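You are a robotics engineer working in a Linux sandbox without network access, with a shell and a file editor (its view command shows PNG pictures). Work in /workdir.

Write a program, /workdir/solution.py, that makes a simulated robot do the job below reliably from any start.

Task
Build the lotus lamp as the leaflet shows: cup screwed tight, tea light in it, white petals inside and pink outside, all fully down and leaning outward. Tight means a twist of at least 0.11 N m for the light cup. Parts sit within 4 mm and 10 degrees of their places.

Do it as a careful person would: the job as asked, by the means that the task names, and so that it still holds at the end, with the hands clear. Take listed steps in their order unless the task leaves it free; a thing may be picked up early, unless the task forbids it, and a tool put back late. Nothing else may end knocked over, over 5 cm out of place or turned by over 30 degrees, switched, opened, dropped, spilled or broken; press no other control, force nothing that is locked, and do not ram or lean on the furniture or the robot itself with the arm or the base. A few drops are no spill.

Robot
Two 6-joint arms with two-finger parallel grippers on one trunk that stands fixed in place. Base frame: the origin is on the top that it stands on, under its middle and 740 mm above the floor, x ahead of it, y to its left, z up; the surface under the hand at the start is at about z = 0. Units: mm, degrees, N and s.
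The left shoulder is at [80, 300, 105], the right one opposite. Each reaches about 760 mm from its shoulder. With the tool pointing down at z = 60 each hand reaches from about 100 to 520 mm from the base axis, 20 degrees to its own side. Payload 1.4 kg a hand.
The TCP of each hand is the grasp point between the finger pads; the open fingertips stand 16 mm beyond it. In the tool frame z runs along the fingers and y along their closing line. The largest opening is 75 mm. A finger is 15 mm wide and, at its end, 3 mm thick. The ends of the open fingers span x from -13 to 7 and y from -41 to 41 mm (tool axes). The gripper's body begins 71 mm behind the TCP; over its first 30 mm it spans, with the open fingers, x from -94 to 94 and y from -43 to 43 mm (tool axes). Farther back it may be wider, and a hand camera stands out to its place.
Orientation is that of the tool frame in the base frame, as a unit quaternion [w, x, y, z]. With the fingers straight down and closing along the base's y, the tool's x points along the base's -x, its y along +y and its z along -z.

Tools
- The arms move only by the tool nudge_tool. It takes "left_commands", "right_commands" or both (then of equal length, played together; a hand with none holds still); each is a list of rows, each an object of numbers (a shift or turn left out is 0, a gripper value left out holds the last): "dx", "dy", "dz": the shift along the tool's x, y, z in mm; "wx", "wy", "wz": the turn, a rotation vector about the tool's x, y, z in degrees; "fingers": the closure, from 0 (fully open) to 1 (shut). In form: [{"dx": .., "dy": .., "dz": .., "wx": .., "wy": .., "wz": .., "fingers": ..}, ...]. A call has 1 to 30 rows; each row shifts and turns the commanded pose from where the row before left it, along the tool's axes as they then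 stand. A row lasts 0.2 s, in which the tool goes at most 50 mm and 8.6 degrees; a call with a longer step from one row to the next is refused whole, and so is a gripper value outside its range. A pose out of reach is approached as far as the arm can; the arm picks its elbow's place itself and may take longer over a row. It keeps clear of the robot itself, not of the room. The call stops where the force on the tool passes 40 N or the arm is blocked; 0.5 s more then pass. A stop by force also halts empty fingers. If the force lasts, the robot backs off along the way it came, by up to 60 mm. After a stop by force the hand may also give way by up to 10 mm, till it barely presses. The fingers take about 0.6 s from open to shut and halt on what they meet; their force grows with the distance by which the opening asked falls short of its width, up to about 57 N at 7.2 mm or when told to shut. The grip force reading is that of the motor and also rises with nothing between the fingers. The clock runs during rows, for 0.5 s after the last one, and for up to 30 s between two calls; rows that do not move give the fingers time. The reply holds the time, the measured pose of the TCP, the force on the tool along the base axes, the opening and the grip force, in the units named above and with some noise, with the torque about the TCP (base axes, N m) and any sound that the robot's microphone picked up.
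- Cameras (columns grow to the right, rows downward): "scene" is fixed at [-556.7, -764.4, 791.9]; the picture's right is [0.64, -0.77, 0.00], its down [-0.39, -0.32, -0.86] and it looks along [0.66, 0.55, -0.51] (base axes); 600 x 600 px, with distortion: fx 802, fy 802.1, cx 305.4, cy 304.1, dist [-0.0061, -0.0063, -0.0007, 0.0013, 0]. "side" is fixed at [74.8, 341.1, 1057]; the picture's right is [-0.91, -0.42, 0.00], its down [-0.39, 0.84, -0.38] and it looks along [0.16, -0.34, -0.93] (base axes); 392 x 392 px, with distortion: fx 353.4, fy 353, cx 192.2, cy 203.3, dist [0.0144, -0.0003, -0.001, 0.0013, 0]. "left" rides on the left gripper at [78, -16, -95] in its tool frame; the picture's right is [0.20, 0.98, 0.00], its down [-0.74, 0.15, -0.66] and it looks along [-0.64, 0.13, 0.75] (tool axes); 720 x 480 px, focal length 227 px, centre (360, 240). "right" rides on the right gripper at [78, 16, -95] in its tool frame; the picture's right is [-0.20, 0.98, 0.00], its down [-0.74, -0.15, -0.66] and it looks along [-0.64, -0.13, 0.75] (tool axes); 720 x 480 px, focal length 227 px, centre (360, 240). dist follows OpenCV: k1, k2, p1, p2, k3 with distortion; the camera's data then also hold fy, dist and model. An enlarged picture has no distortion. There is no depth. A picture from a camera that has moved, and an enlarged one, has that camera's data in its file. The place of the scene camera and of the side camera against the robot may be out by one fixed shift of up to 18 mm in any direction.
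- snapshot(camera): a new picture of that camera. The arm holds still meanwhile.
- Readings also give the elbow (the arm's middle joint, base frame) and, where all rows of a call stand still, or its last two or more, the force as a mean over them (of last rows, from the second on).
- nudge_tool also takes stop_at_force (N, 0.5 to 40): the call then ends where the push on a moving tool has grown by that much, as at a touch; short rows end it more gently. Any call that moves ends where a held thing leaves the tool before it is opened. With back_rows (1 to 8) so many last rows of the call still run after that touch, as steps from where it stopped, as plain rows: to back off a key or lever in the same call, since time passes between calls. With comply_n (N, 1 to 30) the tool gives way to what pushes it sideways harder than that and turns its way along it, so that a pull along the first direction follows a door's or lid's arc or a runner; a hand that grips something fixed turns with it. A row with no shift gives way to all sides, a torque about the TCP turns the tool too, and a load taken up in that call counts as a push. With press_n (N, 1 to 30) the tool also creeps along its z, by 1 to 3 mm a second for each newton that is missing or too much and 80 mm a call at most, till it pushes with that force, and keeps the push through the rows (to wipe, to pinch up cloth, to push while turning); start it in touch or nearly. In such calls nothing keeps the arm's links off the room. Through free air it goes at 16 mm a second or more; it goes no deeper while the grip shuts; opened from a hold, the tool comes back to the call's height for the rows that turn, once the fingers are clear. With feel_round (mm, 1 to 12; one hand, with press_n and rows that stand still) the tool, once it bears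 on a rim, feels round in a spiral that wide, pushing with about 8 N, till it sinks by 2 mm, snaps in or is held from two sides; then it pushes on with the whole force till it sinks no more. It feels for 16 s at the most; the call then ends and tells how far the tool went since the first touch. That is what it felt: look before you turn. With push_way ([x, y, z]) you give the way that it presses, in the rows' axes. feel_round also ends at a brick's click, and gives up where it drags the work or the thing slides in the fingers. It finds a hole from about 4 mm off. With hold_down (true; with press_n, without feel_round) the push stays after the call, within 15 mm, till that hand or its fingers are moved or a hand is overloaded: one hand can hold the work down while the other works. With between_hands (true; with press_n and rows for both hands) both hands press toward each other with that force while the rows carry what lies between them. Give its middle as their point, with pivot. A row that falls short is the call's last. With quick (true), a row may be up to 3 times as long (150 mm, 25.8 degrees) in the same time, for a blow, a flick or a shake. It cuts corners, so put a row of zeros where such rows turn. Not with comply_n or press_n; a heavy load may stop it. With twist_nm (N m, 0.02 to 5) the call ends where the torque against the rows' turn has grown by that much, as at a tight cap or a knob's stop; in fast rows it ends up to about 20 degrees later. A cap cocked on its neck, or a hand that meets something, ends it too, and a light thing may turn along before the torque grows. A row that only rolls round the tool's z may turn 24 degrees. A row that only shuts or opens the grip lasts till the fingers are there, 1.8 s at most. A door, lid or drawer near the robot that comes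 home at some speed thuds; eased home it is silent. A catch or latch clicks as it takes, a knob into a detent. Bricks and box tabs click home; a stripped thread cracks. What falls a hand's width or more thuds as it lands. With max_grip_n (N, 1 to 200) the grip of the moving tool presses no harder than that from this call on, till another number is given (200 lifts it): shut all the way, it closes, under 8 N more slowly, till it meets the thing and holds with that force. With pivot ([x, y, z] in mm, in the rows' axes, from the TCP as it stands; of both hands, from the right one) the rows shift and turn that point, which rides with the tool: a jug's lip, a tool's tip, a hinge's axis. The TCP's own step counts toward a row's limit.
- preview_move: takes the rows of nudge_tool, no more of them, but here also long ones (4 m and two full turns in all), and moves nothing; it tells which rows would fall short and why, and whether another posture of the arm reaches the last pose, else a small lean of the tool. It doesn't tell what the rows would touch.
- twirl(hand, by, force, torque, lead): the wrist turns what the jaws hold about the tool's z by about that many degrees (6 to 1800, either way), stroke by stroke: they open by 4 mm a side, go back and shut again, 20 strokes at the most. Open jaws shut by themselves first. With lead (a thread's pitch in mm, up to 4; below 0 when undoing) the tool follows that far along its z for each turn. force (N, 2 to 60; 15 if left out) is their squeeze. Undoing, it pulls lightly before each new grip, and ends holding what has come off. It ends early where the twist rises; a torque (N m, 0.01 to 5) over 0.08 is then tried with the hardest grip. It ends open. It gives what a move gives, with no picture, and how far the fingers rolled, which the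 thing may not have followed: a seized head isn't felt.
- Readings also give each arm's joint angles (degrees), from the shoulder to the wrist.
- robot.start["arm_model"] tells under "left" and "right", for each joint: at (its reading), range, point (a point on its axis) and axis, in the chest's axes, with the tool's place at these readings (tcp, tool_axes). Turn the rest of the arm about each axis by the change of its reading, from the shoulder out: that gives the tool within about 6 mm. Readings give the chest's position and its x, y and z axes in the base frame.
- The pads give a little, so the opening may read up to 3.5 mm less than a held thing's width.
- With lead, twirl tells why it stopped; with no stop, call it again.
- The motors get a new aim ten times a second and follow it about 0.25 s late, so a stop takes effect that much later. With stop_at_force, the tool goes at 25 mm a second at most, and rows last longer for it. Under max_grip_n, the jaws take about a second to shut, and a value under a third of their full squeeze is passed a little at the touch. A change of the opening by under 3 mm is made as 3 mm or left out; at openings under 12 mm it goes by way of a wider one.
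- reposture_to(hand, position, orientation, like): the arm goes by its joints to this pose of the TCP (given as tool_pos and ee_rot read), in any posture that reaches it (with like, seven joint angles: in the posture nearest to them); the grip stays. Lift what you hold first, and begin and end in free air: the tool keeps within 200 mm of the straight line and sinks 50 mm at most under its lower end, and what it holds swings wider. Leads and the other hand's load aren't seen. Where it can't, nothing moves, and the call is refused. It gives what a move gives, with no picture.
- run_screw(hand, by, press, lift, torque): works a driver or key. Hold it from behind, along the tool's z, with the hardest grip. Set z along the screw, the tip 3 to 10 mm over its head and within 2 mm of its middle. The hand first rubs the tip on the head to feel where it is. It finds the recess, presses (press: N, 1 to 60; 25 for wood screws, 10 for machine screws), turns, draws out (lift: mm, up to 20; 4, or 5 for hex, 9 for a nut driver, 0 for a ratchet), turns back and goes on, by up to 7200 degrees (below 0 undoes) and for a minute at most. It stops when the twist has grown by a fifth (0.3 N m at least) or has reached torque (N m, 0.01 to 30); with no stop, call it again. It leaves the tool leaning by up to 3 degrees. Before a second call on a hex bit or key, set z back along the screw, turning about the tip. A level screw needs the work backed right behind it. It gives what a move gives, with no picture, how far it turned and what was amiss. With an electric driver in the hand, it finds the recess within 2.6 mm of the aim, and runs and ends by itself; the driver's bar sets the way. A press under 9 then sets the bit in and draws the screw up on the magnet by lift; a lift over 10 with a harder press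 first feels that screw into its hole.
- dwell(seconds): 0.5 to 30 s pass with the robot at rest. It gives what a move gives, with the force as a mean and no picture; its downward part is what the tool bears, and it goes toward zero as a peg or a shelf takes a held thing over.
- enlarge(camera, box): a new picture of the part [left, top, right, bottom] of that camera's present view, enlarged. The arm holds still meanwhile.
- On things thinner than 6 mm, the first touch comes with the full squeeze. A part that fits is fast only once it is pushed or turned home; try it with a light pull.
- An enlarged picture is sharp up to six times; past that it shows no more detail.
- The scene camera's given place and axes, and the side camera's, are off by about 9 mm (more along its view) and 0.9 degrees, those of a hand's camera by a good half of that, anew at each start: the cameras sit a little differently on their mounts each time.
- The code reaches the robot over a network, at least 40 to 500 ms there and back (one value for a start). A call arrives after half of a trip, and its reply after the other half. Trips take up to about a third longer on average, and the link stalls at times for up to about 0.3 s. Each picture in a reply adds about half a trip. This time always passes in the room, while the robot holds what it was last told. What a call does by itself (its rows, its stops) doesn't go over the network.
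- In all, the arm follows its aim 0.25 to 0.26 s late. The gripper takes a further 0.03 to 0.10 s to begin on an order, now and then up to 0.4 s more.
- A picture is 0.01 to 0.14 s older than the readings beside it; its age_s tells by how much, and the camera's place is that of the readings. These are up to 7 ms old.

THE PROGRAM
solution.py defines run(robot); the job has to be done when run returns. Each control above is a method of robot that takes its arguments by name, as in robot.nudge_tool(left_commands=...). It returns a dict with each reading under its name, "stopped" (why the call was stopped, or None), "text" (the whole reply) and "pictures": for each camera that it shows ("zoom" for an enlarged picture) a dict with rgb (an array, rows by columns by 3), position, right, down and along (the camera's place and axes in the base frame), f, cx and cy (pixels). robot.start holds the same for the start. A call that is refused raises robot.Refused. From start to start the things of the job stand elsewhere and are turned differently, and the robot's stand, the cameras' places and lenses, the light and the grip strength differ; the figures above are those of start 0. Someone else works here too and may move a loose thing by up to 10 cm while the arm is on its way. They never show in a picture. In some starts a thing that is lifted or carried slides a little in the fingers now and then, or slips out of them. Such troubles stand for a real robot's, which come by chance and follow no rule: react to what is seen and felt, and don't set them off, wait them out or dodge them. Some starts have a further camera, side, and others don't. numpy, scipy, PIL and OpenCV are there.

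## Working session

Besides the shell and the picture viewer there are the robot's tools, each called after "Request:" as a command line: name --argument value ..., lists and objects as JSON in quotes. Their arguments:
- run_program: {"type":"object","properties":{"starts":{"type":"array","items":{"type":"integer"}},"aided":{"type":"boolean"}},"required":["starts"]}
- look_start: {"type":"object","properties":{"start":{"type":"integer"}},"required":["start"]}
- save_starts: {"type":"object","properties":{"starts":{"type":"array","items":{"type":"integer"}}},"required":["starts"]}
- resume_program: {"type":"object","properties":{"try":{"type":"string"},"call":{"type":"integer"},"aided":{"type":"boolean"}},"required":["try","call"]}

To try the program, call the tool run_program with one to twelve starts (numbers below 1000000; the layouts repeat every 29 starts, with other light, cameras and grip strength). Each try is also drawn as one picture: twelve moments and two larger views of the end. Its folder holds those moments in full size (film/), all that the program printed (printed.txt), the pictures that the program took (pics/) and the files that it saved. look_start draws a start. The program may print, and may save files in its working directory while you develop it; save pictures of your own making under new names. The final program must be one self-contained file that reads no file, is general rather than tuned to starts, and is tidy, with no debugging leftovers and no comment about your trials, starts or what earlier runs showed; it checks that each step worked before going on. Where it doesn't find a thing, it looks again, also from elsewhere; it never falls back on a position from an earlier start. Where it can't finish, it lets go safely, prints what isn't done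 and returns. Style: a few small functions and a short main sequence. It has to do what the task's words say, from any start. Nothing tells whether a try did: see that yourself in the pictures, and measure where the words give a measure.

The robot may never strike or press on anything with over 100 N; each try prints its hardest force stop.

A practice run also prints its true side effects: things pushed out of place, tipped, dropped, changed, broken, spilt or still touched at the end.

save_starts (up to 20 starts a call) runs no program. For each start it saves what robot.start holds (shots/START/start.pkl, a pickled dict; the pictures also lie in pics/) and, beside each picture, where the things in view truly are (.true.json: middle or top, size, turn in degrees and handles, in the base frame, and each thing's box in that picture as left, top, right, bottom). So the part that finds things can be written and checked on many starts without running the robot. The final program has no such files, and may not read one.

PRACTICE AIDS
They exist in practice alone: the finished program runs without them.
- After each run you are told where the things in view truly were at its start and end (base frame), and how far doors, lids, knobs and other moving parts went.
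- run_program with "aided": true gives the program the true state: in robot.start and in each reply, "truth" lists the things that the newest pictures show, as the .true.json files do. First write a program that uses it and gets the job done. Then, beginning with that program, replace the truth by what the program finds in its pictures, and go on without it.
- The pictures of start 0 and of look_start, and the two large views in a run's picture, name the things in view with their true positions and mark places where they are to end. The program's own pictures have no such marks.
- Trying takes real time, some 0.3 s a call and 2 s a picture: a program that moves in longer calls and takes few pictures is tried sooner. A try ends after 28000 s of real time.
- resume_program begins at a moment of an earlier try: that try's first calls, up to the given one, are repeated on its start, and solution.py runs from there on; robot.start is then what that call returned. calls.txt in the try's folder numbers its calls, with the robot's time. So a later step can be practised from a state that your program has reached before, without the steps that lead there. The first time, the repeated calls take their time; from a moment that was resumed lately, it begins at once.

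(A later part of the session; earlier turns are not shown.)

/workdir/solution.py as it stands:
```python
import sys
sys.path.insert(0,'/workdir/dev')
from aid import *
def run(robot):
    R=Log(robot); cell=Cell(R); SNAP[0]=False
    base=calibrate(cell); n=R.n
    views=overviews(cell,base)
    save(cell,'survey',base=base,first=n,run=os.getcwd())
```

```bash
cd /workdir; cat dev/hooks.py dev/aid.py dev/fake.py dev/sv.py dev/t11.py dev/t15.py dev/load.py dev/ov.py; ls; ls runs dev/ck
```

```text
# development hooks: log of calls, overlays
import load,re
from load import *
class Log:
    def __init__(s,robot): s.r=robot; s.start=robot.start; s.Refused=robot.Refused; s.truth=robot.start.get('truth'); s.f=open('log.txt','w'); s.n=0; s.looks=0; s.rgb=None; s.known={}
    def say(s,*a): print(*a,file=s.f,flush=True)
    def __getattr__(s,k):
        def call(**a):
            r=getattr(s.r,k)(**a); s.n+=1; s.last=r
            if r.get('truth'): s.truth=r['truth']
            if k in('snapshot','enlarge'): s.pic=list(r['pictures'].values())[0]; s.rgb=s.pic['rgb']
            else:
                h='left' if 'left_commands' in a or a.get('hand')=='left' else 'right'
                s.say(f"#{s.n} t={r['time']} {k} {h} n={len(a.get(h+'_commands',()))}",{x:y for x,y in a.items() if 'commands' not in x} or '',r[h+'_tool_pos'],'F',r[h+'_contact_force'],'M',r[h+'_moment'],'w',r[h+'_width'],r[h+'_finger_force'],'STOP '+str(r['stopped']) if r['stopped'] else '')
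                extra=[l for l in r['text'].split('\n') if not re.match(r'(left|right)_[a-z_ ]*:|time:|chest',l) and 'joints allow' not in l]
                if extra: s.say('    |',' | '.join(extra)[:600])
            return r
        return call
_look=Cell.look
def look(cell,arm,*a,**k):
    v=_look(cell,arm,*a,**k); v.rgb=cell.robot.rgb; v.n=cell.robot.n; v.R=cell.robot
    cell.robot.looks+=1
    with open('views.pkl','ab') as f: pickle.dump(dict(n=v.n,k=cell.robot.looks,arm=arm.name,pic={x:y for x,y in cell.robot.pic.items() if x!='rgb'},truth=cell.robot.truth,
        arms=[{x:getattr(b,x) for x in('reading','q','width','errors','table_tone','hold')} for b in cell.arms]),f)
    return v
Cell.look=look
_follow=Cell.follow
def follow(cell,arm,path,**k):
    r=_follow(cell,arm,path,**k); T=arm.shoulder@chain(np.array(path[-1]))[-1]
    cell.robot.say('    lag',arm.reading[:3,3]-T[:3,3],twist(arm.reading@inv(T))[3:],'q',arm.q.round(0)); return r
Cell.follow=follow
def snap(view,items,name=''):
    cv2.imwrite(f'o{view.n:03d}{name}.jpg',overlay(view,view.rgb,items))

_fit=load.fit
SNAP=[True]
def fit(shape,pose,views,*a,**k):
    f=_fit(shape,pose,views,*a,**k)
    R=getattr(views[-1],'R',None)
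    if R is not None and shape is not DRUM:
        R.say('    fit',getattr(shape,'name','base'),[v.n for v in views],'moved',twist(inv(pose@shift(*shape.centre))@f.pose@shift(*shape.centre)),'share %.2f n %d'%(f.share,f.count),'shifts',norm(f.shifts).round(1))
        if SNAP[0] and shape is not BASE:
            for v,d in zip(views,f.shifts): snap(v,[(shape,shift(*d)@f.pose)])
    return f
load.fit=fit
def replay(run,which=None):
    """yields views of a run"""
    import glob
    files=[f for f in sorted(glob.glob(run+'/pics/*.png'),key=lambda f:int(f.split('/')[-1].split('_')[0])) if '/000_' not in f]
    st=pickle.load(open('/workdir/shots/0/start.pkl','rb')); f=open(run+'/views.pkl','rb')
    while True:
        try: d=pickle.load(f)
        except EOFError: return
        if which is not None and d['n'] not in which: continue
        class R:
            start=st; n=d['n']
            def snapshot(s,camera): return dict(pictures={camera:s.pic})
        r=R(); r.pic=dict(d['pic'],rgb=cv2.imread(files[d['k']-1])[...,::-1].copy()); c=Cell(r)
        for a,x in zip(c.arms,d['arms']): a.__dict__.update(x)
        v=_look(c,c.arms[d['arm']=='right']); v.rgb=r.pic['rgb']; v.n=d['n']; v.truth=d['truth']; v.cell=c
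        yield v
# development: checkpoints and a world made from the truth
from hooks import *
import copyreg,os,json,glob
def _part(n): return {p.name:p for p in (WHITE,PINK,CUP,LIGHT,DRUM,RACK)}[n]
for _c in (Part,Petal): copyreg.pickle(_c,lambda p:(_part,(p.name,)))
def _obj(cls,d):
    o=getattr(load,cls).__new__(getattr(load,cls)); o.__dict__.update(d); return o
for _n in ('Arm','Grip','Thing','Fit'):
    if hasattr(load,_n): copyreg.pickle(getattr(load,_n),lambda o:(_obj,(type(o).__name__,o.__dict__)))
START=int(os.getcwd().split('start')[-1]) if 'start' in os.getcwd() else 0
def save(cell,name,**extra):
    d={k:v for k,v in cell.__dict__.items() if k not in('robot','tree')}
    pickle.dump((d,cell.robot.n,cell.robot.known,extra),open(f'/workdir/dev/ck/{START}_{name}.pkl','wb'))
    print('checkpoint',name,'call',cell.robot.n); cell.robot.say('CHECKPOINT',name,cell.robot.n)
def restore(robot,name):
    d,n,known,extra=pickle.load(open(f'/workdir/dev/ck/{START}_{name}.pkl','rb'))
    cell=Cell.__new__(Cell); cell.__dict__.update(d); cell.robot=Log(robot); cell.robot.n=n; cell.robot.known=known; cell.put('mast',Cell.MAST)
    for a in cell.arms: a.read(robot.start)
    return cell,extra
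def layout(s):
    th={}
    for f in _g.glob(f'/workdir/shots/{s%29}/pics/*.true.json'):
        for t in json.load(open(f))['things']: th[(t['name'],tuple(t['centre']))]=t
    return list(th.values())
import glob as _g
def frame_map(base,truth):
    B=truepose([t for t in truth if t['name']=='lotus base'][0])[1]
    return min((base@turn('z',72*k)@inv(B) for k in range(5)),key=lambda G:abs(twist(G)[5]))
def boxpts(t,G):
    w,h,z=t['size']; n=lambda v:int(v/5)+2
    P=np.vstack([grid(np.linspace(-w/2,w/2,n(w)),np.linspace(-h/2,h/2,n(h)),[z/2]),grid(np.linspace(-w/2,w/2,n(w)),[-h/2,h/2],np.linspace(-z/2,z/2,n(z))),grid([-w/2,w/2],np.linspace(-h/2,h/2,n(h)),np.linspace(-z/2,z/2,n(z)))])
    return apply(G@shift(*t['centre'])@turn('z',t['yaw']),P)
def brief(R,*names):
    return [(t['name'][-5:],t['centre'],t['yaw'],t['tilt']) for t in R.truth if any(n in t['name'] for n in names)]
def rel(R,seat,G=None):
    """true pose of the petal nearest to a seat, in the true seat's frame"""
    R.snapshot(camera='side') if 'side' in R.cams else R.snapshot(camera='scene')
    B=[truepose(t)[1] for t in R.truth if t['name']=='lotus base']
    c=[t for t in R.truth if t['name']=='lotus petal']
    if not c or not B: return None
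    t=min(c,key=lambda t:norm(np.array(t['centre'])-seat[:3,3]-[0,0,50])); part,P=truepose(t)
    S=B[0]@part.slots@shift(z=-SLOT_DEPTH); S=S[norm(S[:,:3,3]-seat[:3,3]).argmin()]
    V=np.vstack([c for _,c in part.solids]); c=(V.max(0)+V.min(0))/2
    return 'centre off',(apply(inv(S),np.array(t['centre']))-c).round(1).tolist(),'yaw',round((t['yaw']-twist(S)[5]+180)%360-180),'tilt',t['tilt']
Log.cams=('side',)
from load import *
class Fake:
    """kinematics only"""
    Refused=ValueError
    def __init__(s,n):
        s.start=pickle.load(open(f'/workdir/shots/{n}/start.pkl','rb')); s.T={}; s.w={}; s.t=0; s.n=0
        for h in('left','right'): s.T[h]=Arm(h,s.start).reading; s.w[h]=75.
    def reply(s):
        r=dict(stopped=None,time=s.t,text='')
        for h,T in s.T.items():
            r[h+'_tool_pos']=T[:3,3].copy(); r[h+'_ee_rot']=np.roll(Rotation.from_matrix(T[:3,:3]).as_quat(),1); r[h+'_width']=s.w[h]; r[h+'_contact_force']=[0,0,0]
        return r
    def nudge_tool(s,**a):
        s.n+=1
        for h in s.T:
            rows=a.get(h+'_commands',()); assert len(rows)<=30
            for r in rows:
                x=np.array([r.get(k,0.) for k in('dx','dy','dz','wx','wy','wz')]); assert norm(x[:3])<=50 and norm(x[3:])<=8.6,x
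                s.T[h]=s.T[h]@motion(x); s.t+=.2
                if 'fingers' in r: s.w[h]=75*(1-r['fingers'])
        s.t+=.5
        return s.reply()
    def say(s,*a): pass
    known={}
# survey data
import sys; sys.path.insert(0,'/workdir/dev')
from aid import *
RUNS={s:f'/workdir/runs/040_start{s}' for s in (2,3,4,7,9,10,14,17,21,23)}; RUNS[8]='/workdir/runs/039_start8'
def data(s):
    d,n,known,X=pickle.load(open(f'/workdir/dev/ck/{s}_survey.pkl','rb'))
    V=list(replay(RUNS[s],range(X['first']+1,999)))
    th={}
    for v in V:
        for t in v.truth or []: th[(t['name'],tuple(t['centre']))]=t
    for t in layout(s): th.setdefault((t['name'],tuple(t['centre'])),t)
    T=list(th.values()); G=frame_map(X['base'],T)
    return V,X['base'],T,G,d
import sys; sys.path.insert(0,'dev')
from aid import *
from fake import Fake
cell=Cell(Fake(0)); cell.floor=0; cell.wall[:]=580
for a in cell.arms: a.q=a.rest
print([len(grips_of(p)) for p in (WHITE,PINK)])
for s in range(0,29,1):
    base=[truepose(t)[1] for t in layout(s) if t['name']=='lotus base'][0]
    cell.put('base',apply(base,BASE.skin)); cell.put('cup',apply(base@shift(z=53),CUP.skin)); cell.put('light',apply(base@shift(z=69),LIGHT.skin))
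    out=[]; t=time.time()
    for part in (WHITE,PINK):
        S=base@part.slots@shift(z=-SLOT_DEPTH)
        for i in range(5): cell.put((part.name,i),apply(S[i],part.skin))
        for i in range(5):
            cell.put((part.name,i),None)
            G=[g for g in grips_of(part) if g.name=='blade edges']
            st=[(S[i],b,7) for b in (0,12,25)]+[(shift(z=u)@S[i],0,0) for u in (15,30)]
            gs=[reach(cell,a,G,st) for a in cell.arms]
            gap,sp=np.concatenate(gs,1); b=np.minimum(gap*2,sp).argmax()
            out.append(f'{gap[b]:2.0f}/{sp[b]:2.0f}')
            cell.put((part.name,i),apply(S[i],part.skin))
        out.append('|')
    for part in (WHITE,PINK):
        for i in range(5): cell.put((part.name,i),None)
    print(s,base[:2,3],*out,round(time.time()-t,1))
from sv import *
def cmp(part,pose,T,G):
    c=[(t,G@truepose(t)[1]) for t in T if truepose(t)[0] is part]
    t,P=min(c,key=lambda x:norm(apply(x[1],part.centre)-apply(pose,part.centre)))
    ang=apart(P,pose)[1] if part in(WHITE,PINK) else np.degrees(np.arccos(pose[2,2]))
    d=norm(apply(P,part.centre)-apply(pose,part.centre))
    return f'{d:.0f}/{ang:.0f}' if d<40 else ','.join(map(str,apply(pose,part.centre).astype(int)))
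if __name__=='__main__':
  ims=[]
  for s in map(int,sys.argv[1:]):
    V,base,T,G,d=data(s); SNAP[0]=False
    for v in V: v.slack=1.
    t=time.time()
    things,rest=read_table(V,apply(base,BASE.skin),base[1,3],[CUP,LIGHT]+[WHITE]*5+[PINK]*5)
    print(s,round(time.time()-t,1),len(rest),len(things),' '.join(th.part.name[0]+cmp(th.part,th.pose,T,G) for th in things))
    pickle.dump((base,things,rest),open(f'/workdir/dev/ck/world{s}.pkl','wb'))
    im=np.zeros((400,640,3),np.uint8)
    def dots(P,c=None):
        for p in P[np.argsort(P[:,2])]:
            if p[2]<60 or c: cv2.circle(im,(int((base[1,3]+640-p[1])/2),int((800-p[0])/2)),1,c or (60+p[2]*6,60+p[2]*3,60),-1)
    dots(rest); dots(apply(base,BASE.skin),(0,200,0))
    for th in things: dots(th.skin(),{WHITE:(255,255,255),PINK:(160,80,255),CUP:(0,200,255),LIGHT:(255,255,0)}[th.part])
    cv2.putText(im,str(s),(5,395),0,1,(0,0,255),2); ims.append(im)
  tile(ims,3,600)
import glob as _g, os as _o
for _f in sorted(_g.glob('/workdir/src/*.py')): exec(compile(open(_f).read(),_f,'exec'))
np.set_printoptions(suppress=True,linewidth=200,precision=2)
import pickle,sys,time
PAL=np.array([(0,0,0),(160,80,30),(160,80,255),(255,255,255),(120,120,120),(0,255,255),(0,160,0),(40,90,140),(0,0,160)],np.uint8)
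def overlay(view,rgb,items=(),labels=False):
    im=(PAL[view.labels] if labels else rgb[...,::-1]).copy()
    if not labels: im[view.labels==HIDDEN]=im[view.labels==HIDDEN]//2+np.array([0,0,50],np.uint8)
    for shape,pose in items:
        for c,P,n in shape.edges(view,pose):
            if not len(P): continue
            miss,ok,vis=view.match(c,P,n,1.)
            for p,m,o in zip(view.project(P),miss,ok):
                if abs(p).max()<3000: cv2.circle(im,tuple((p*16).astype(int)),20,(0,255,0) if o and abs(m)<.6 else (0,0,255),-1,cv2.LINE_AA,4)
    return im
def tile(ims,cols,w,out='/workdir/dev/v.png'):
    ims=[cv2.resize(i,(w,int(i.shape[0]*w/i.shape[1])),interpolation=cv2.INTER_AREA) for i in ims]
    h=max(i.shape[0] for i in ims); ims=[np.pad(i,((0,h-i.shape[0]),(0,0),(0,0))) for i in ims]
    while len(ims)%cols: ims.append(ims[0]*0)
    cv2.imwrite(out,np.vstack([np.hstack(ims[i:i+cols]) for i in range(0,len(ims),cols)]))
def truepose(t):
    n=t['name']
    if n=='lotus base': return BASE,shift(*t['centre'][:2])@turn('z',t['yaw']-18)
    if n=='light cup': return CUP,shift(*t['centre'])@shift(z=-14)
    if n=='battery tea light': return LIGHT,shift(*t['centre'])@shift(z=-22.5)
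    if n!='lotus petal': return None,None
    k=PINK if t['size'][0]>50 else WHITE; V=np.vstack([c for _,c in k.solids]); c=(V.max(0)+V.min(0))/2
    return k,shift(*t['centre'])@turn('z',t['yaw'])@turn('x',(1 if t['tilt']>85 else -1)*t['tilt'])@shift(*-c)
import sys,glob; sys.path.insert(0,'/workdir/dev')
from load import *
run=glob.glob('/workdir/runs/'+sys.argv[1]+'*')[0]
fs=sorted(glob.glob(run+'/o*.jpg'))
if len(sys.argv)>2 and sys.argv[2]!='all':
    a,b=map(int,sys.argv[2].split('-')); fs=[f for f in fs if a<=int(f.split('/')[-1][1:4])<=b]
cols=int(sys.argv[3]) if len(sys.argv)>3 else 3
ims=[cv2.imread(f) for f in fs]
for i,f in zip(ims,fs): cv2.putText(i,f.split('/')[-1][1:-4],(8,40),0,1.2,(255,255,0),2)
tile(ims,cols,1500//cols); print(len(fs))
dev
log.txt
pics
runs
shots
solution.py
src
start0
dev/ck:
0_cal.pkl
0_hover.pkl
0_light.pkl
0_one.pkl
0_over.pkl
0_scr.pkl
0_scr2.pkl
10_survey.pkl
14_survey.pkl
17_survey.pkl
21_survey.pkl
23_survey.pkl
2_survey.pkl
3_survey.pkl
4_survey.pkl
7_survey.pkl
8_survey.pkl
9_survey.pkl
world10.pkl
world14.pkl
world17.pkl
world2.pkl
world21.pkl
world23.pkl
world3.pkl
world4.pkl
world7.pkl
world8.pkl
world9.pkl

runs:
002_start1
004_start2
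005_start1
006_start20
006_start27
007_start10
007_start19
007_start4
008_start0
008_start12
008_start5
009_start0
009_start5
010_start13
010_start3
011_start0
012_start0
013_start0
014_start0
015_start0
016_start0
017_start0
018_start0
019_start0
020_start0
021_start0
022_start0
023_start0
024_start0
025_start0
026_start0
027_start0
028_start0
029_start0
030_start0
031_start0
032_start0
033_start0
034_start0
035_start0
036_start0
037_start0
038_start0
038_start1
038_start10
038_start11
038_start2
038_start3
038_start4
038_start5
038_start6
038_start7
038_start8
038_start9
039_start8
040_start10
040_start14
040_start17
040_start2
040_start21
040_start23
040_start3
040_start4
040_start7
040_start9
```

View /workdir/start0/pics/000_scene.png

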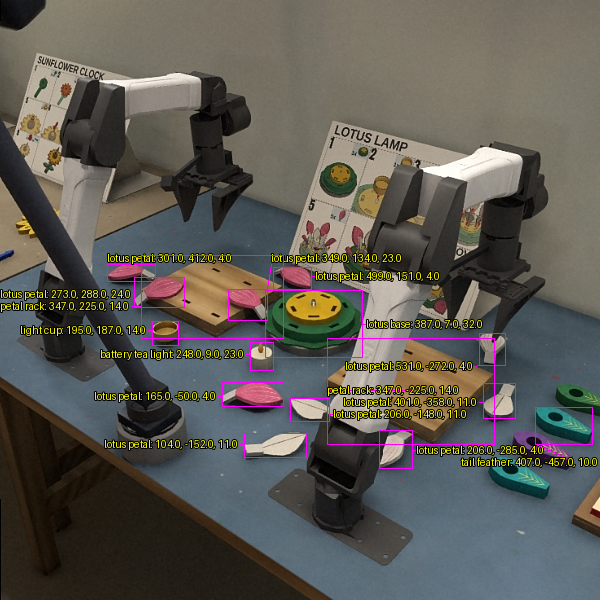

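```bash
cd /workdir; for r in runs/01[2-9]_start0 runs/02*_start0 runs/03[0-7]_start0; do echo "$r $(wc -l < $r/log.txt 2>/dev/null) $(ls $r | tr '\n' ' ' | cut -c1-100)"; done; ls runs/019_start0; cat runs/019_start0/printed.txt | head -30
```

```text
runs/012_start0 24 calls.txt film film.png log.txt o042.jpg o044.jpg o047.jpg o055.jpg pics printed.txt solution.py vie
runs/013_start0 5 calls.txt film film.png log.txt pics printed.txt solution.py views.pkl 
runs/014_start0 2 calls.txt film film.png log.txt pics printed.txt probe.pkl solution.py 
runs/015_start0 35 calls.txt film film.png log.txt o042.jpg o044.jpg o047.jpg o055.jpg o060.jpg o062.jpg o064.jpg pics 
runs/016_start0 47 calls.txt film film.png log.txt pics printed.txt solution.py 
runs/017_start0 50 calls.txt film film.png log.txt pics printed.txt solution.py 
runs/018_start0 41 calls.txt film film.png log.txt pics printed.txt solution.py 
runs/019_start0 52 calls.txt film film.png log.txt o150.jpg o152.jpg o155.jpg o163.jpg o165.jpg o167.jpg pics printed.t
runs/020_start0 57 calls.txt film film.png log.txt o183.jpg o185.jpg o188.jpg o197.jpg o199.jpg o202.jpg o212.jpg o214.
runs/021_start0  calls.txt film film.png printed.txt solution.py 
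runs/022_start0  calls.txt film film.png printed.txt solution.py 
runs/023_start0  calls.txt film film.png printed.txt solution.py 
runs/024_start0  calls.txt film film.png printed.txt solution.py 
runs/025_start0  calls.txt film film.png printed.txt solution.py 
runs/026_start0  calls.txt film film.png printed.txt solution.py 
runs/027_start0  calls.txt film film.png printed.txt solution.py 
runs/028_start0 78 calls.txt film film.png log.txt o183.jpg o185.jpg o188.jpg o198.jpg o200.jpg o213.jpg o215.jpg o217.
runs/029_start0  calls.txt film film.png pics printed.txt solution.py 
runs/030_start0  calls.txt film film.png printed.txt solution.py 
runs/031_start0  calls.txt film film.png printed.txt solution.py 
runs/032_start0  calls.txt film film.png printed.txt solution.py 
runs/033_start0  calls.txt film film.png printed.txt solution.py 
runs/034_start0 73 calls.txt film film.png log.txt o183.jpg o185.jpg o188.jpg o197.jpg o199.jpg o213.jpg o215.jpg o217.
runs/035_start0 57 calls.txt film film.png log.txt o183.jpg o185.jpg o188.jpg o198.jpg o200.jpg o213.jpg o215.jpg o217.
runs/036_start0  calls.txt film film.png printed.txt solution.py 
runs/037_start0  calls.txt film film.png printed.txt solution.py 
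calls.txt
film
film.png
log.txt
o150.jpg
o152.jpg
o155.jpg
o163.jpg
o165.jpg
o167.jpg
pics
printed.txt
solution.py
views.pkl
[ 1.05  2.38  0.03 -0.19  0.09 -0.32]
light rel [-0.85  2.52 88.79  1.28  1.44  1.37] 0.6705202312138728 [(' base', [387.0, 8.0, 32.0], 93.0, 0), ('light', [386.0, 10.0, 109.0], -101.0, 0)]
84 [-0.23  0.78 83.39] [('light', [386.0, 9.0, 104.0], -102.0, 2)]
78 [-0.5   0.4  78.01] [('light', [386.0, 9.0, 99.0], -102.0, 2)]
72 [ 0.14  0.01 72.92] [('light', [386.0, 8.0, 94.0], -102.0, 2)]
68 [ 0.11  0.5  71.84] [('light', [386.0, 8.0, 93.0], -103.0, 2)]
66 [ 0.15  0.04 71.37] [('light', [386.0, 8.0, 93.0], -103.0, 3)]
[(' base', [387.0, 8.0, 32.0], 93.0, 0), ('light', [386.0, 8.0, 92.0], -103.0, 0)]
checkpoint light call 180bash: runs/021_start0/log.txt: No such file or directory
bash: runs/022_start0/log.txt: No such file or directory
bash: runs/023_start0/log.txt: No such file or directory
bash: runs/024_start0/log.txt: No such file or directory
bash: runs/025_start0/log.txt: No such file or directory
bash: runs/026_start0/log.txt: No such file or directory
bash: runs/027_start0/log.txt: No such file or directory
bash: runs/029_start0/log.txt: No such file or directory
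bash: runs/030_start0/log.txt: No such file or directory
bash: runs/031_start0/log.txt: No such file or directory
bash: runs/032_start0/log.txt: No such file or directory
bash: runs/033_start0/log.txt: No such file or directory
bash: runs/036_start0/log.txt: No such file or directory
bash: runs/037_start0/log.txt: No such file or directory
```

```bash
cd /workdir; for r in 015 016 017 018 019; do echo "=== $r"; cat runs/${r}_start0/solution.py; echo "--- printed"; head -c 2500 runs/${r}_start0/printed.txt; done
```

```text
=== 015
import sys
sys.path.insert(0,'/workdir/dev')
from aid import *
def run(robot):
    cell,X=restore(robot,'cal'); R=cell.robot; base=X['base']; G=X['G']
    arm=cell.arms[0]; cell.park(cell.other(arm))
    key,part,pose=[t for t in X['things'] if t[1] is CUP][0]
    views=close_views(cell,arm,apply(pose,part.centre),50)
    f=fit(part,pose,views,(6,6,1.5,1,1,1)); print('cup',twist(f.pose),twist(pose),f.share,f.count)
    for v in views: snap(v,[(part,f.pose)])
    pose=shift(*f.pose[:3,3]); cell.put(key,None)
    opts=picks(cell,arm,part,pose)
    lean=lambda g:(g.pose[2,0])
    A=np.arange(0,360,5.)
    def span(g): return (arm.solve(base@shift(z=58)@turn('z',A)@g.pose)[1]>2).sum()
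    grip=min(opts,key=lambda g:opts[g]-span(g)/2); print(lean(grip),span(grip)*5,opts[grip])
    cell.put(key,apply(pose,part.skin))
    cell.open_to(arm,grip.opening)
    cell.travel(arm,arm.solve(pose@grip.pose@shift(z=-45))[0]); cell.put(key,None)
    v=cell.look(arm,apply(pose,part.centre),50); f=fit(part,pose,views+[v],(2,2,1,1,1,1)); snap(v,[(part,f.pose)]); print(twist(f.pose),f.share)
    pose=shift(*f.pose[:3,3])
    cell.slide(arm,pose@grip.pose,10); cell.settle(arm,FINGERTIPS)
    cell.shut(arm,20); print('w',arm.width)
    arm.load,arm.hold=part,inv(arm.tool())@pose
    cell.slide(arm,shift(z=40)@arm.tool(arm.goal()))
    v=cell.look(arm,apply(arm.tool()@arm.hold,part.centre),50); f=fit(part,arm.tool()@arm.hold,[v],(2,2,2,2,2,2)); snap(v,[(part,f.pose)]); print('inhand',twist(inv(arm.tool()@arm.hold)@f.pose),f.share)
    ok=(arm.solve(base@shift(z=[[52],[76]])@turn('z',A)@inv(arm.hold))[1]>2).all(0)
    first=A[np.argmax(ok&~np.roll(ok,-1))]; print('first',first,ok.sum()*5)
    over=base@shift(z=72)@turn('z',first-5)
    mid=base@shift(z=85)@turn('z',first-ok.sum()*2.5)
    cell.travel(arm,arm.solve(mid@inv(arm.hold))[0])
    cell.travel(arm,arm.solve(over@inv(arm.hold))[0]); cell.settle(arm,arm.hold[:3,3])
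    v=cell.look(arm,apply(base,BASE.centre),90); fb=sight_base(v,base,15); print('base',twist(inv(base)@fb.pose),fb.share)
    f=fit(part,arm.tool()@arm.hold,[v],(2,2,2,2,2,2)); snap(v,[(part,f.pose),(BASE,fb.pose)]); print('cup rel base',twist(inv(fb.pose)@f.pose))
    other=cell.other(arm)
    for v in close_views(cell,other,apply(base,BASE.centre),90):
        fb2=sight_base(v,base,15); f2=fit(part,arm.tool()@arm.hold,[v],(2,2,2,2,2,2))
        if fb2: snap(v,[(part,f2.pose),(BASE,fb2.pose)]); print('other: base',twist(inv(base)@fb2.pose),'cup',twist(inv(fb2.pose)@f2.pose),f2.share)
    print(brief(R,'cup','base'))
    save(cell,'over',**X,first=first,over=over,span=ok.sum()*5)
--- printed
cup [196.07 183.67  -1.77  -0.2   -2.49  -2.05] [195.54 185.98   0.     0.     0.    -0.62] 0.6941176470588235 118
-0.2079116908177595 185 2.9873215284047916
[196.03 183.63  -2.3   -0.19  -2.3   -1.79] 0.7237354085603113
w 44.3
inhand [ 4.28 -0.17 -5.7  -0.72  0.25 -0.48] 0.5
first 40.0 145
base [ 0.91  0.37  0.32 -0.14  0.13  0.17] 0.7466666666666667
cup rel base [-2.92 -0.77 73.01  0.12 -1.48 34.44]
other: base [-0.6   0.6  -0.88 -0.01 -0.02 -0.06] cup [-1.91 -0.47 72.53 -1.66 -1.15 34.91] 0.28
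other: base [-0.61  0.56 -0.77  0.   -0.   -0.02] cup [-1.93 -0.48 72.53 -1.49 -0.87 34.7 ] 0.28
[(' base', [387.0, 7.0, 32.0], 94.0, 0), ('t cup', [384.0, 6.0, 87.0], -81.0, 0)]
checkpoint over call 64
=== 016
import sys
sys.path.insert(0,'/workdir/dev')
from aid import *
def run(robot):
    cell,X=restore(robot,'over'); R=cell.robot; base=X['base']; G=X['G']; first=X['first']-5
    arm=cell.arms[0]; other=cell.other(arm)
    cell.slide(other,shift(-40,-60,30)@other.tool())
    def st(tag):
        R.snapshot(camera='side'); print(tag,brief(R,'cup','base'),'z',(arm.tool()@arm.hold)[:3,3].round(1),'F',arm.force,R.last.get('left_moment'))
    arm.hold=inv(arm.tool())@shift(2.0*-1,-.3,.5)@arm.tool()@arm.hold
    at=lambda z,a: base@shift(z=z)@turn('z',a)@inv(arm.hold)
    cell.slide(arm,at(66,first),3); cell.settle(arm,arm.hold[:3,3]); st('66')
    for z in (63,61):
        cell.slide(arm,at(z,first),2); st(z)
    z=61
    for k in range(5):
        print(cell.follow(arm,arm.solve(at(z,first-np.linspace(0,130,19)[1:]))[0],twist_nm=.2)); st('turned')
        cell.open_to(arm,58)
        cell.follow(arm,arm.solve(at(z,first-np.linspace(130,0,19)[1:]))[0]); st('back')
        cell.shut(arm,20)
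    save(cell,'scr',**X)
--- printed
66 [(' base', [387.0, 7.0, 32.0], 94.0, 0), ('t cup', [385.0, 7.0, 79.0], -81.0, 0)] z [384.3   3.9  64.4] F [ 4.1 -4.6  0.5] None
63 [(' base', [387.0, 7.0, 32.0], 94.0, 0), ('t cup', [386.0, 6.0, 76.0], -81.0, 0)] z [385.    3.9  61.9] F [ 4.2 -2.8  1.5] None
61 [(' base', [387.0, 7.0, 32.0], 94.0, 0), ('t cup', [386.0, 7.0, 74.0], -81.0, 0)] z [384.7   3.8  59.4] F [ 4.5 -3.7  1.2] None
None
turned [(' base', [387.0, 7.0, 32.0], 94.0, 0), ('t cup', [387.0, 7.0, 75.0], 149.0, 0)] z [385.6   3.   60.4] F [-4.7  3.7 -2.6] None
back [(' base', [387.0, 7.0, 32.0], 94.0, 0), ('t cup', [387.0, 7.0, 71.0], 149.0, 0)] z [385.    3.3  61.4] F [-5.   4.7 -2.5] None
None
turned [(' base', [387.0, 7.0, 32.0], 94.0, 0), ('t cup', [387.0, 7.0, 70.0], 21.0, 0)] z [385.3   4.8  60.8] F [-6.8  5.8  0.9] None
back [(' base', [387.0, 7.0, 32.0], 94.0, 0), ('t cup', [387.0, 7.0, 70.0], 22.0, 0)] z [385.2   4.7  60. ] F [ 5.4 -4.6  0.4] None
None
turned [(' base', [387.0, 7.0, 32.0], 94.0, 0), ('t cup', [387.0, 7.0, 70.0], -107.0, 0)] z [385.7   5.   60.1] F [-7.8  3.9 -0.4] None
back [(' base', [387.0, 7.0, 32.0], 94.0, 0), ('t cup', [387.0, 7.0, 70.0], -107.0, 0)] z [386.6   3.9  61.3] F [-4.5  4.5 -1.4] None
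None
turned [(' base', [387.0, 7.0, 32.0], 94.0, 0), ('t cup', [387.0, 7.0, 70.0], 123.0, 0)] z [385.9   4.4  60.5] F [ 1.8 -2.   0.4] None
back [(' base', [387.0, 7.0, 32.0], 94.0, 0), ('t cup', [387.0, 7.0, 70.0], 123.0, 0)] z [387.4   4.4  61.2] F [-4.6  3.5 -2. ] None
None
turned [(' base', [387.0, 7.0, 32.0], 94.0, 0), ('t cup', [387.0, 7.0, 69.0], -5.0, 0)] z [385.3   4.1  60.2] F [-2.1  1.4  0.4] None
back [(' base', [387.0, 7.0, 32.0], 94.0, 0), ('t cup', [387.0, 7.0, 69.0], -5.0, 0)] z [387.3   4.8  61.5] F [-4.4  4.1 -1.9] None
checkpoint scr call 105
=== 017
import sys
sys.path.insert(0,'/workdir/dev')
from aid import *
def run(robot):
    cell,X=restore(robot,'scr'); R=cell.robot; base=X['base']; G=X['G']; first=X['first']-5
    arm=cell.arms[0]; other=cell.other(arm)
    def st(tag):
        M=R.last.get('left_moment');q=arm.q[5]; R.snapshot(camera='side'); print(tag,[b[1:3] for b in brief(R,'cup','base')],'M',M,round(q))
    at=lambda z,a: base@shift(z=z)@turn('z',a)@inv(arm.hold)
    z=57
    cell.open_to(arm,58); cell.slide(arm,at(z,first)); cell.shut(arm,20)
    for k in range(7):
        s=cell.follow(arm,arm.solve(at(z,first-np.linspace(0,130,28)[1:]))[0],twist_nm=.15); st(s)
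        cell.open_to(arm,58)
        now=twist(inv(base)@arm.tool()@arm.hold)[5]
        cell.follow(arm,arm.solve(at(z,np.linspace(now,first,19)[1:]))[0])
        cell.shut(arm,20)
        if k==2: save(cell,'scr2',**X)
--- printed
None [([387.0, 7.0, 32.0], 94.0), ([387.0, 7.0, 69.0], -134.0)] M [0.05, 0.12, 0.05] 67
None [([387.0, 7.0, 32.0], 94.0), ([387.0, 7.0, 68.0], 98.0)] M [-0.16, -0.31, 0.09] 68
None [([387.0, 8.0, 32.0], 93.0), ([387.0, 8.0, 68.0], -31.0)] M [0.12, 0.05, 0.1] 68
checkpoint scr2 call 123
None [([387.0, 8.0, 32.0], 93.0), ([387.0, 8.0, 67.0], -160.0)] M [0.05, 0.11, 0.03] 68
stopped in row 10 (left hand): the torque grew by the amount asked; the commanded pose is now the measured one [([387.0, 8.0, 32.0], 93.0), ([387.0, 8.0, 67.0], 160.0)] M [0.05, -0.03, -0.13] -18
stopped in row 3 (left hand): the torque grew by the amount asked; the commanded pose is now the measured one [([387.0, 8.0, 32.0], 93.0), ([387.0, 8.0, 67.0], 152.0)] M [-0.09, 0.02, -0.16] -55
stopped in row 3 (left hand): the torque grew by the amount asked; the commanded pose is now the measured one [([387.0, 8.0, 32.0], 93.0), ([387.0, 8.0, 67.0], 149.0)] M [0.02, 0.04, -0.1] -56
=== 018
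import sys
sys.path.insert(0,'/workdir/dev')
from aid import *
def run(robot):
    cell,X=restore(robot,'scr2'); R=cell.robot; base=X['base']; G=X['G']; first=X['first']-5
    arm=cell.arms[0]; other=cell.other(arm)
    def st(tag):
        M=R.last.get('left_moment');q=arm.q[5]; t=[l for l in R.last['text'].split('\n') if 'sound' in l or 'hear' in l]; R.snapshot(camera='side'); print(str(tag)[:18],[b[1:3] for b in brief(R,'cup','base')],'M',M,round(q),t)
    at=lambda z,a: base@shift(z=z)@turn('z',a)@inv(arm.hold)
    z=57
    for nm in (.15,.2,.25,.3,.4,.6):
        cell.shut(arm,30)
        s=cell.follow(arm,arm.solve(at(z,first-np.linspace(0,24,13)[1:]))[0],twist_nm=nm); print(nm,end=' '); st(s)
        cell.open_to(arm,58)
        now=twist(inv(base)@arm.tool()@arm.hold)[5]
        cell.follow(arm,arm.solve(at(z,np.linspace(now,first,6)[1:]))[0])
--- printed
0.15 stopped in row 3 ( [([387.0, 8.0, 32.0], 93.0), ([387.0, 8.0, 67.0], 149.0)] M [-0.02, 0.0, -0.13] -59 []
0.2 stopped in row 4 ( [([387.0, 8.0, 32.0], 93.0), ([387.0, 8.0, 67.0], 149.0)] M [0.04, -0.02, -0.1] -57 []
0.25 stopped in row 3 ( [([387.0, 7.0, 32.0], 93.0), ([387.0, 7.0, 67.0], 149.0)] M [-0.04, -0.02, -0.01] -58 []
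0.3 stopped in row 3 ( [([387.0, 7.0, 32.0], 93.0), ([387.0, 7.0, 67.0], 149.0)] M [0.03, 0.03, -0.01] -58 []
0.4 stopped in row 4 ( [([387.0, 7.0, 32.0], 93.0), ([387.0, 7.0, 67.0], 149.0)] M [-0.08, -0.11, -0.08] -57 []
0.6 None [([392.0, 6.0, 32.0], 77.0), ([392.0, 6.0, 67.0], 132.0)] M [0.0, -0.03, 0.43] -38 []
=== 019
import sys
sys.path.insert(0,'/workdir/dev')
from aid import *
def run(robot):
    cell,X=restore(robot,'scr2'); R=cell.robot; R.n=143; base=X['base']; G=X['G']
    arm=cell.arms[0]; other=cell.other(arm)
    arm.aim=arm.reading
    let_go(cell,arm,60,30)
    cell.put('cup',apply(base@shift(z=53),CUP.skin))
    things=[]
    for k,part,pose in X['things']:
        cell.put(k,None)
        if part is not CUP: things.append(Thing(part,pose)); cell.put(things[-1],apply(pose,part.skin))
    cell.park(other)
    v=close_views(cell,arm,apply(base,BASE.rims),100,1,50)[0]; f=sight_base(v,base,15); print(twist(inv(base)@f.pose)); base=shift(*f.pose[:2,3])@turn('z',twist(f.pose)[5])
    t=[t for t in things if t.part is LIGHT][0]; things.remove(t)
    pose,views=measure(cell,arm,LIGHT,t.pose,(6,6,2,.5,.5,.5)); t.pose=shift(*pose[:3,3]); cell.put(t,None)
    opts=picks(cell,arm,LIGHT,t.pose); cell.put(t,apply(t.pose,LIGHT.skin))
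    A=np.arange(0,360,10.)
    def room(g): return (arm.solve(base@shift(z=[[70],[105]])@turn('z',A)@g.pose)[1]).min(0)
    grip=min(opts,key=lambda g:opts[g]+30/max(room(g).max(),.1)); a=A[room(grip).argmax()]
    pick_up(cell,arm,t,grip,views,15)
    at=lambda z: base@shift(z=z)@turn('z',a)@inv(arm.hold)
    cell.travel(arm,arm.solve(at(105))[0]); cell.slide(arm,at(88),6)
    f,views,fs=sight_load(cell,arm,base,apply(base@shift(z=88),LIGHT.balls)); print('light rel',twist(inv(base)@f.pose),f.share,brief(R,'tea','base'))
    for z in (84,78,72,68,66):
        cell.slide(arm,at(z),3); R.snapshot(camera='side'); print(z,(inv(base)@arm.tool()@arm.hold)[:3,3],brief(R,'tea'))
    let_go(cell,arm,50,35); R.snapshot(camera='side'); print(brief(R,'tea','base'))
    cell.put('light',apply(base@shift(z=69),LIGHT.skin))
    save(cell,'light',base=base,G=G,things=things)
--- printed
[ 1.05  2.38  0.03 -0.19  0.09 -0.32]
light rel [-0.85  2.52 88.79  1.28  1.44  1.37] 0.6705202312138728 [(' base', [387.0, 8.0, 32.0], 93.0, 0), ('light', [386.0, 10.0, 109.0], -101.0, 0)]
84 [-0.23  0.78 83.39] [('light', [386.0, 9.0, 104.0], -102.0, 2)]
78 [-0.5   0.4  78.01] [('light', [386.0, 9.0, 99.0], -102.0, 2)]
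72 [ 0.14  0.01 72.92] [('light', [386.0, 8.0, 94.0], -102.0, 2)]
68 [ 0.11  0.5  71.84] [('light', [386.0, 8.0, 93.0], -103.0, 2)]
66 [ 0.15  0.04 71.37] [('light', [386.0, 8.0, 93.0], -103.0, 3)]
[(' base', [387.0, 8.0, 32.0], 93.0, 0), ('light', [386.0, 8.0, 92.0], -103.0, 0)]
checkpoint light call 180
```

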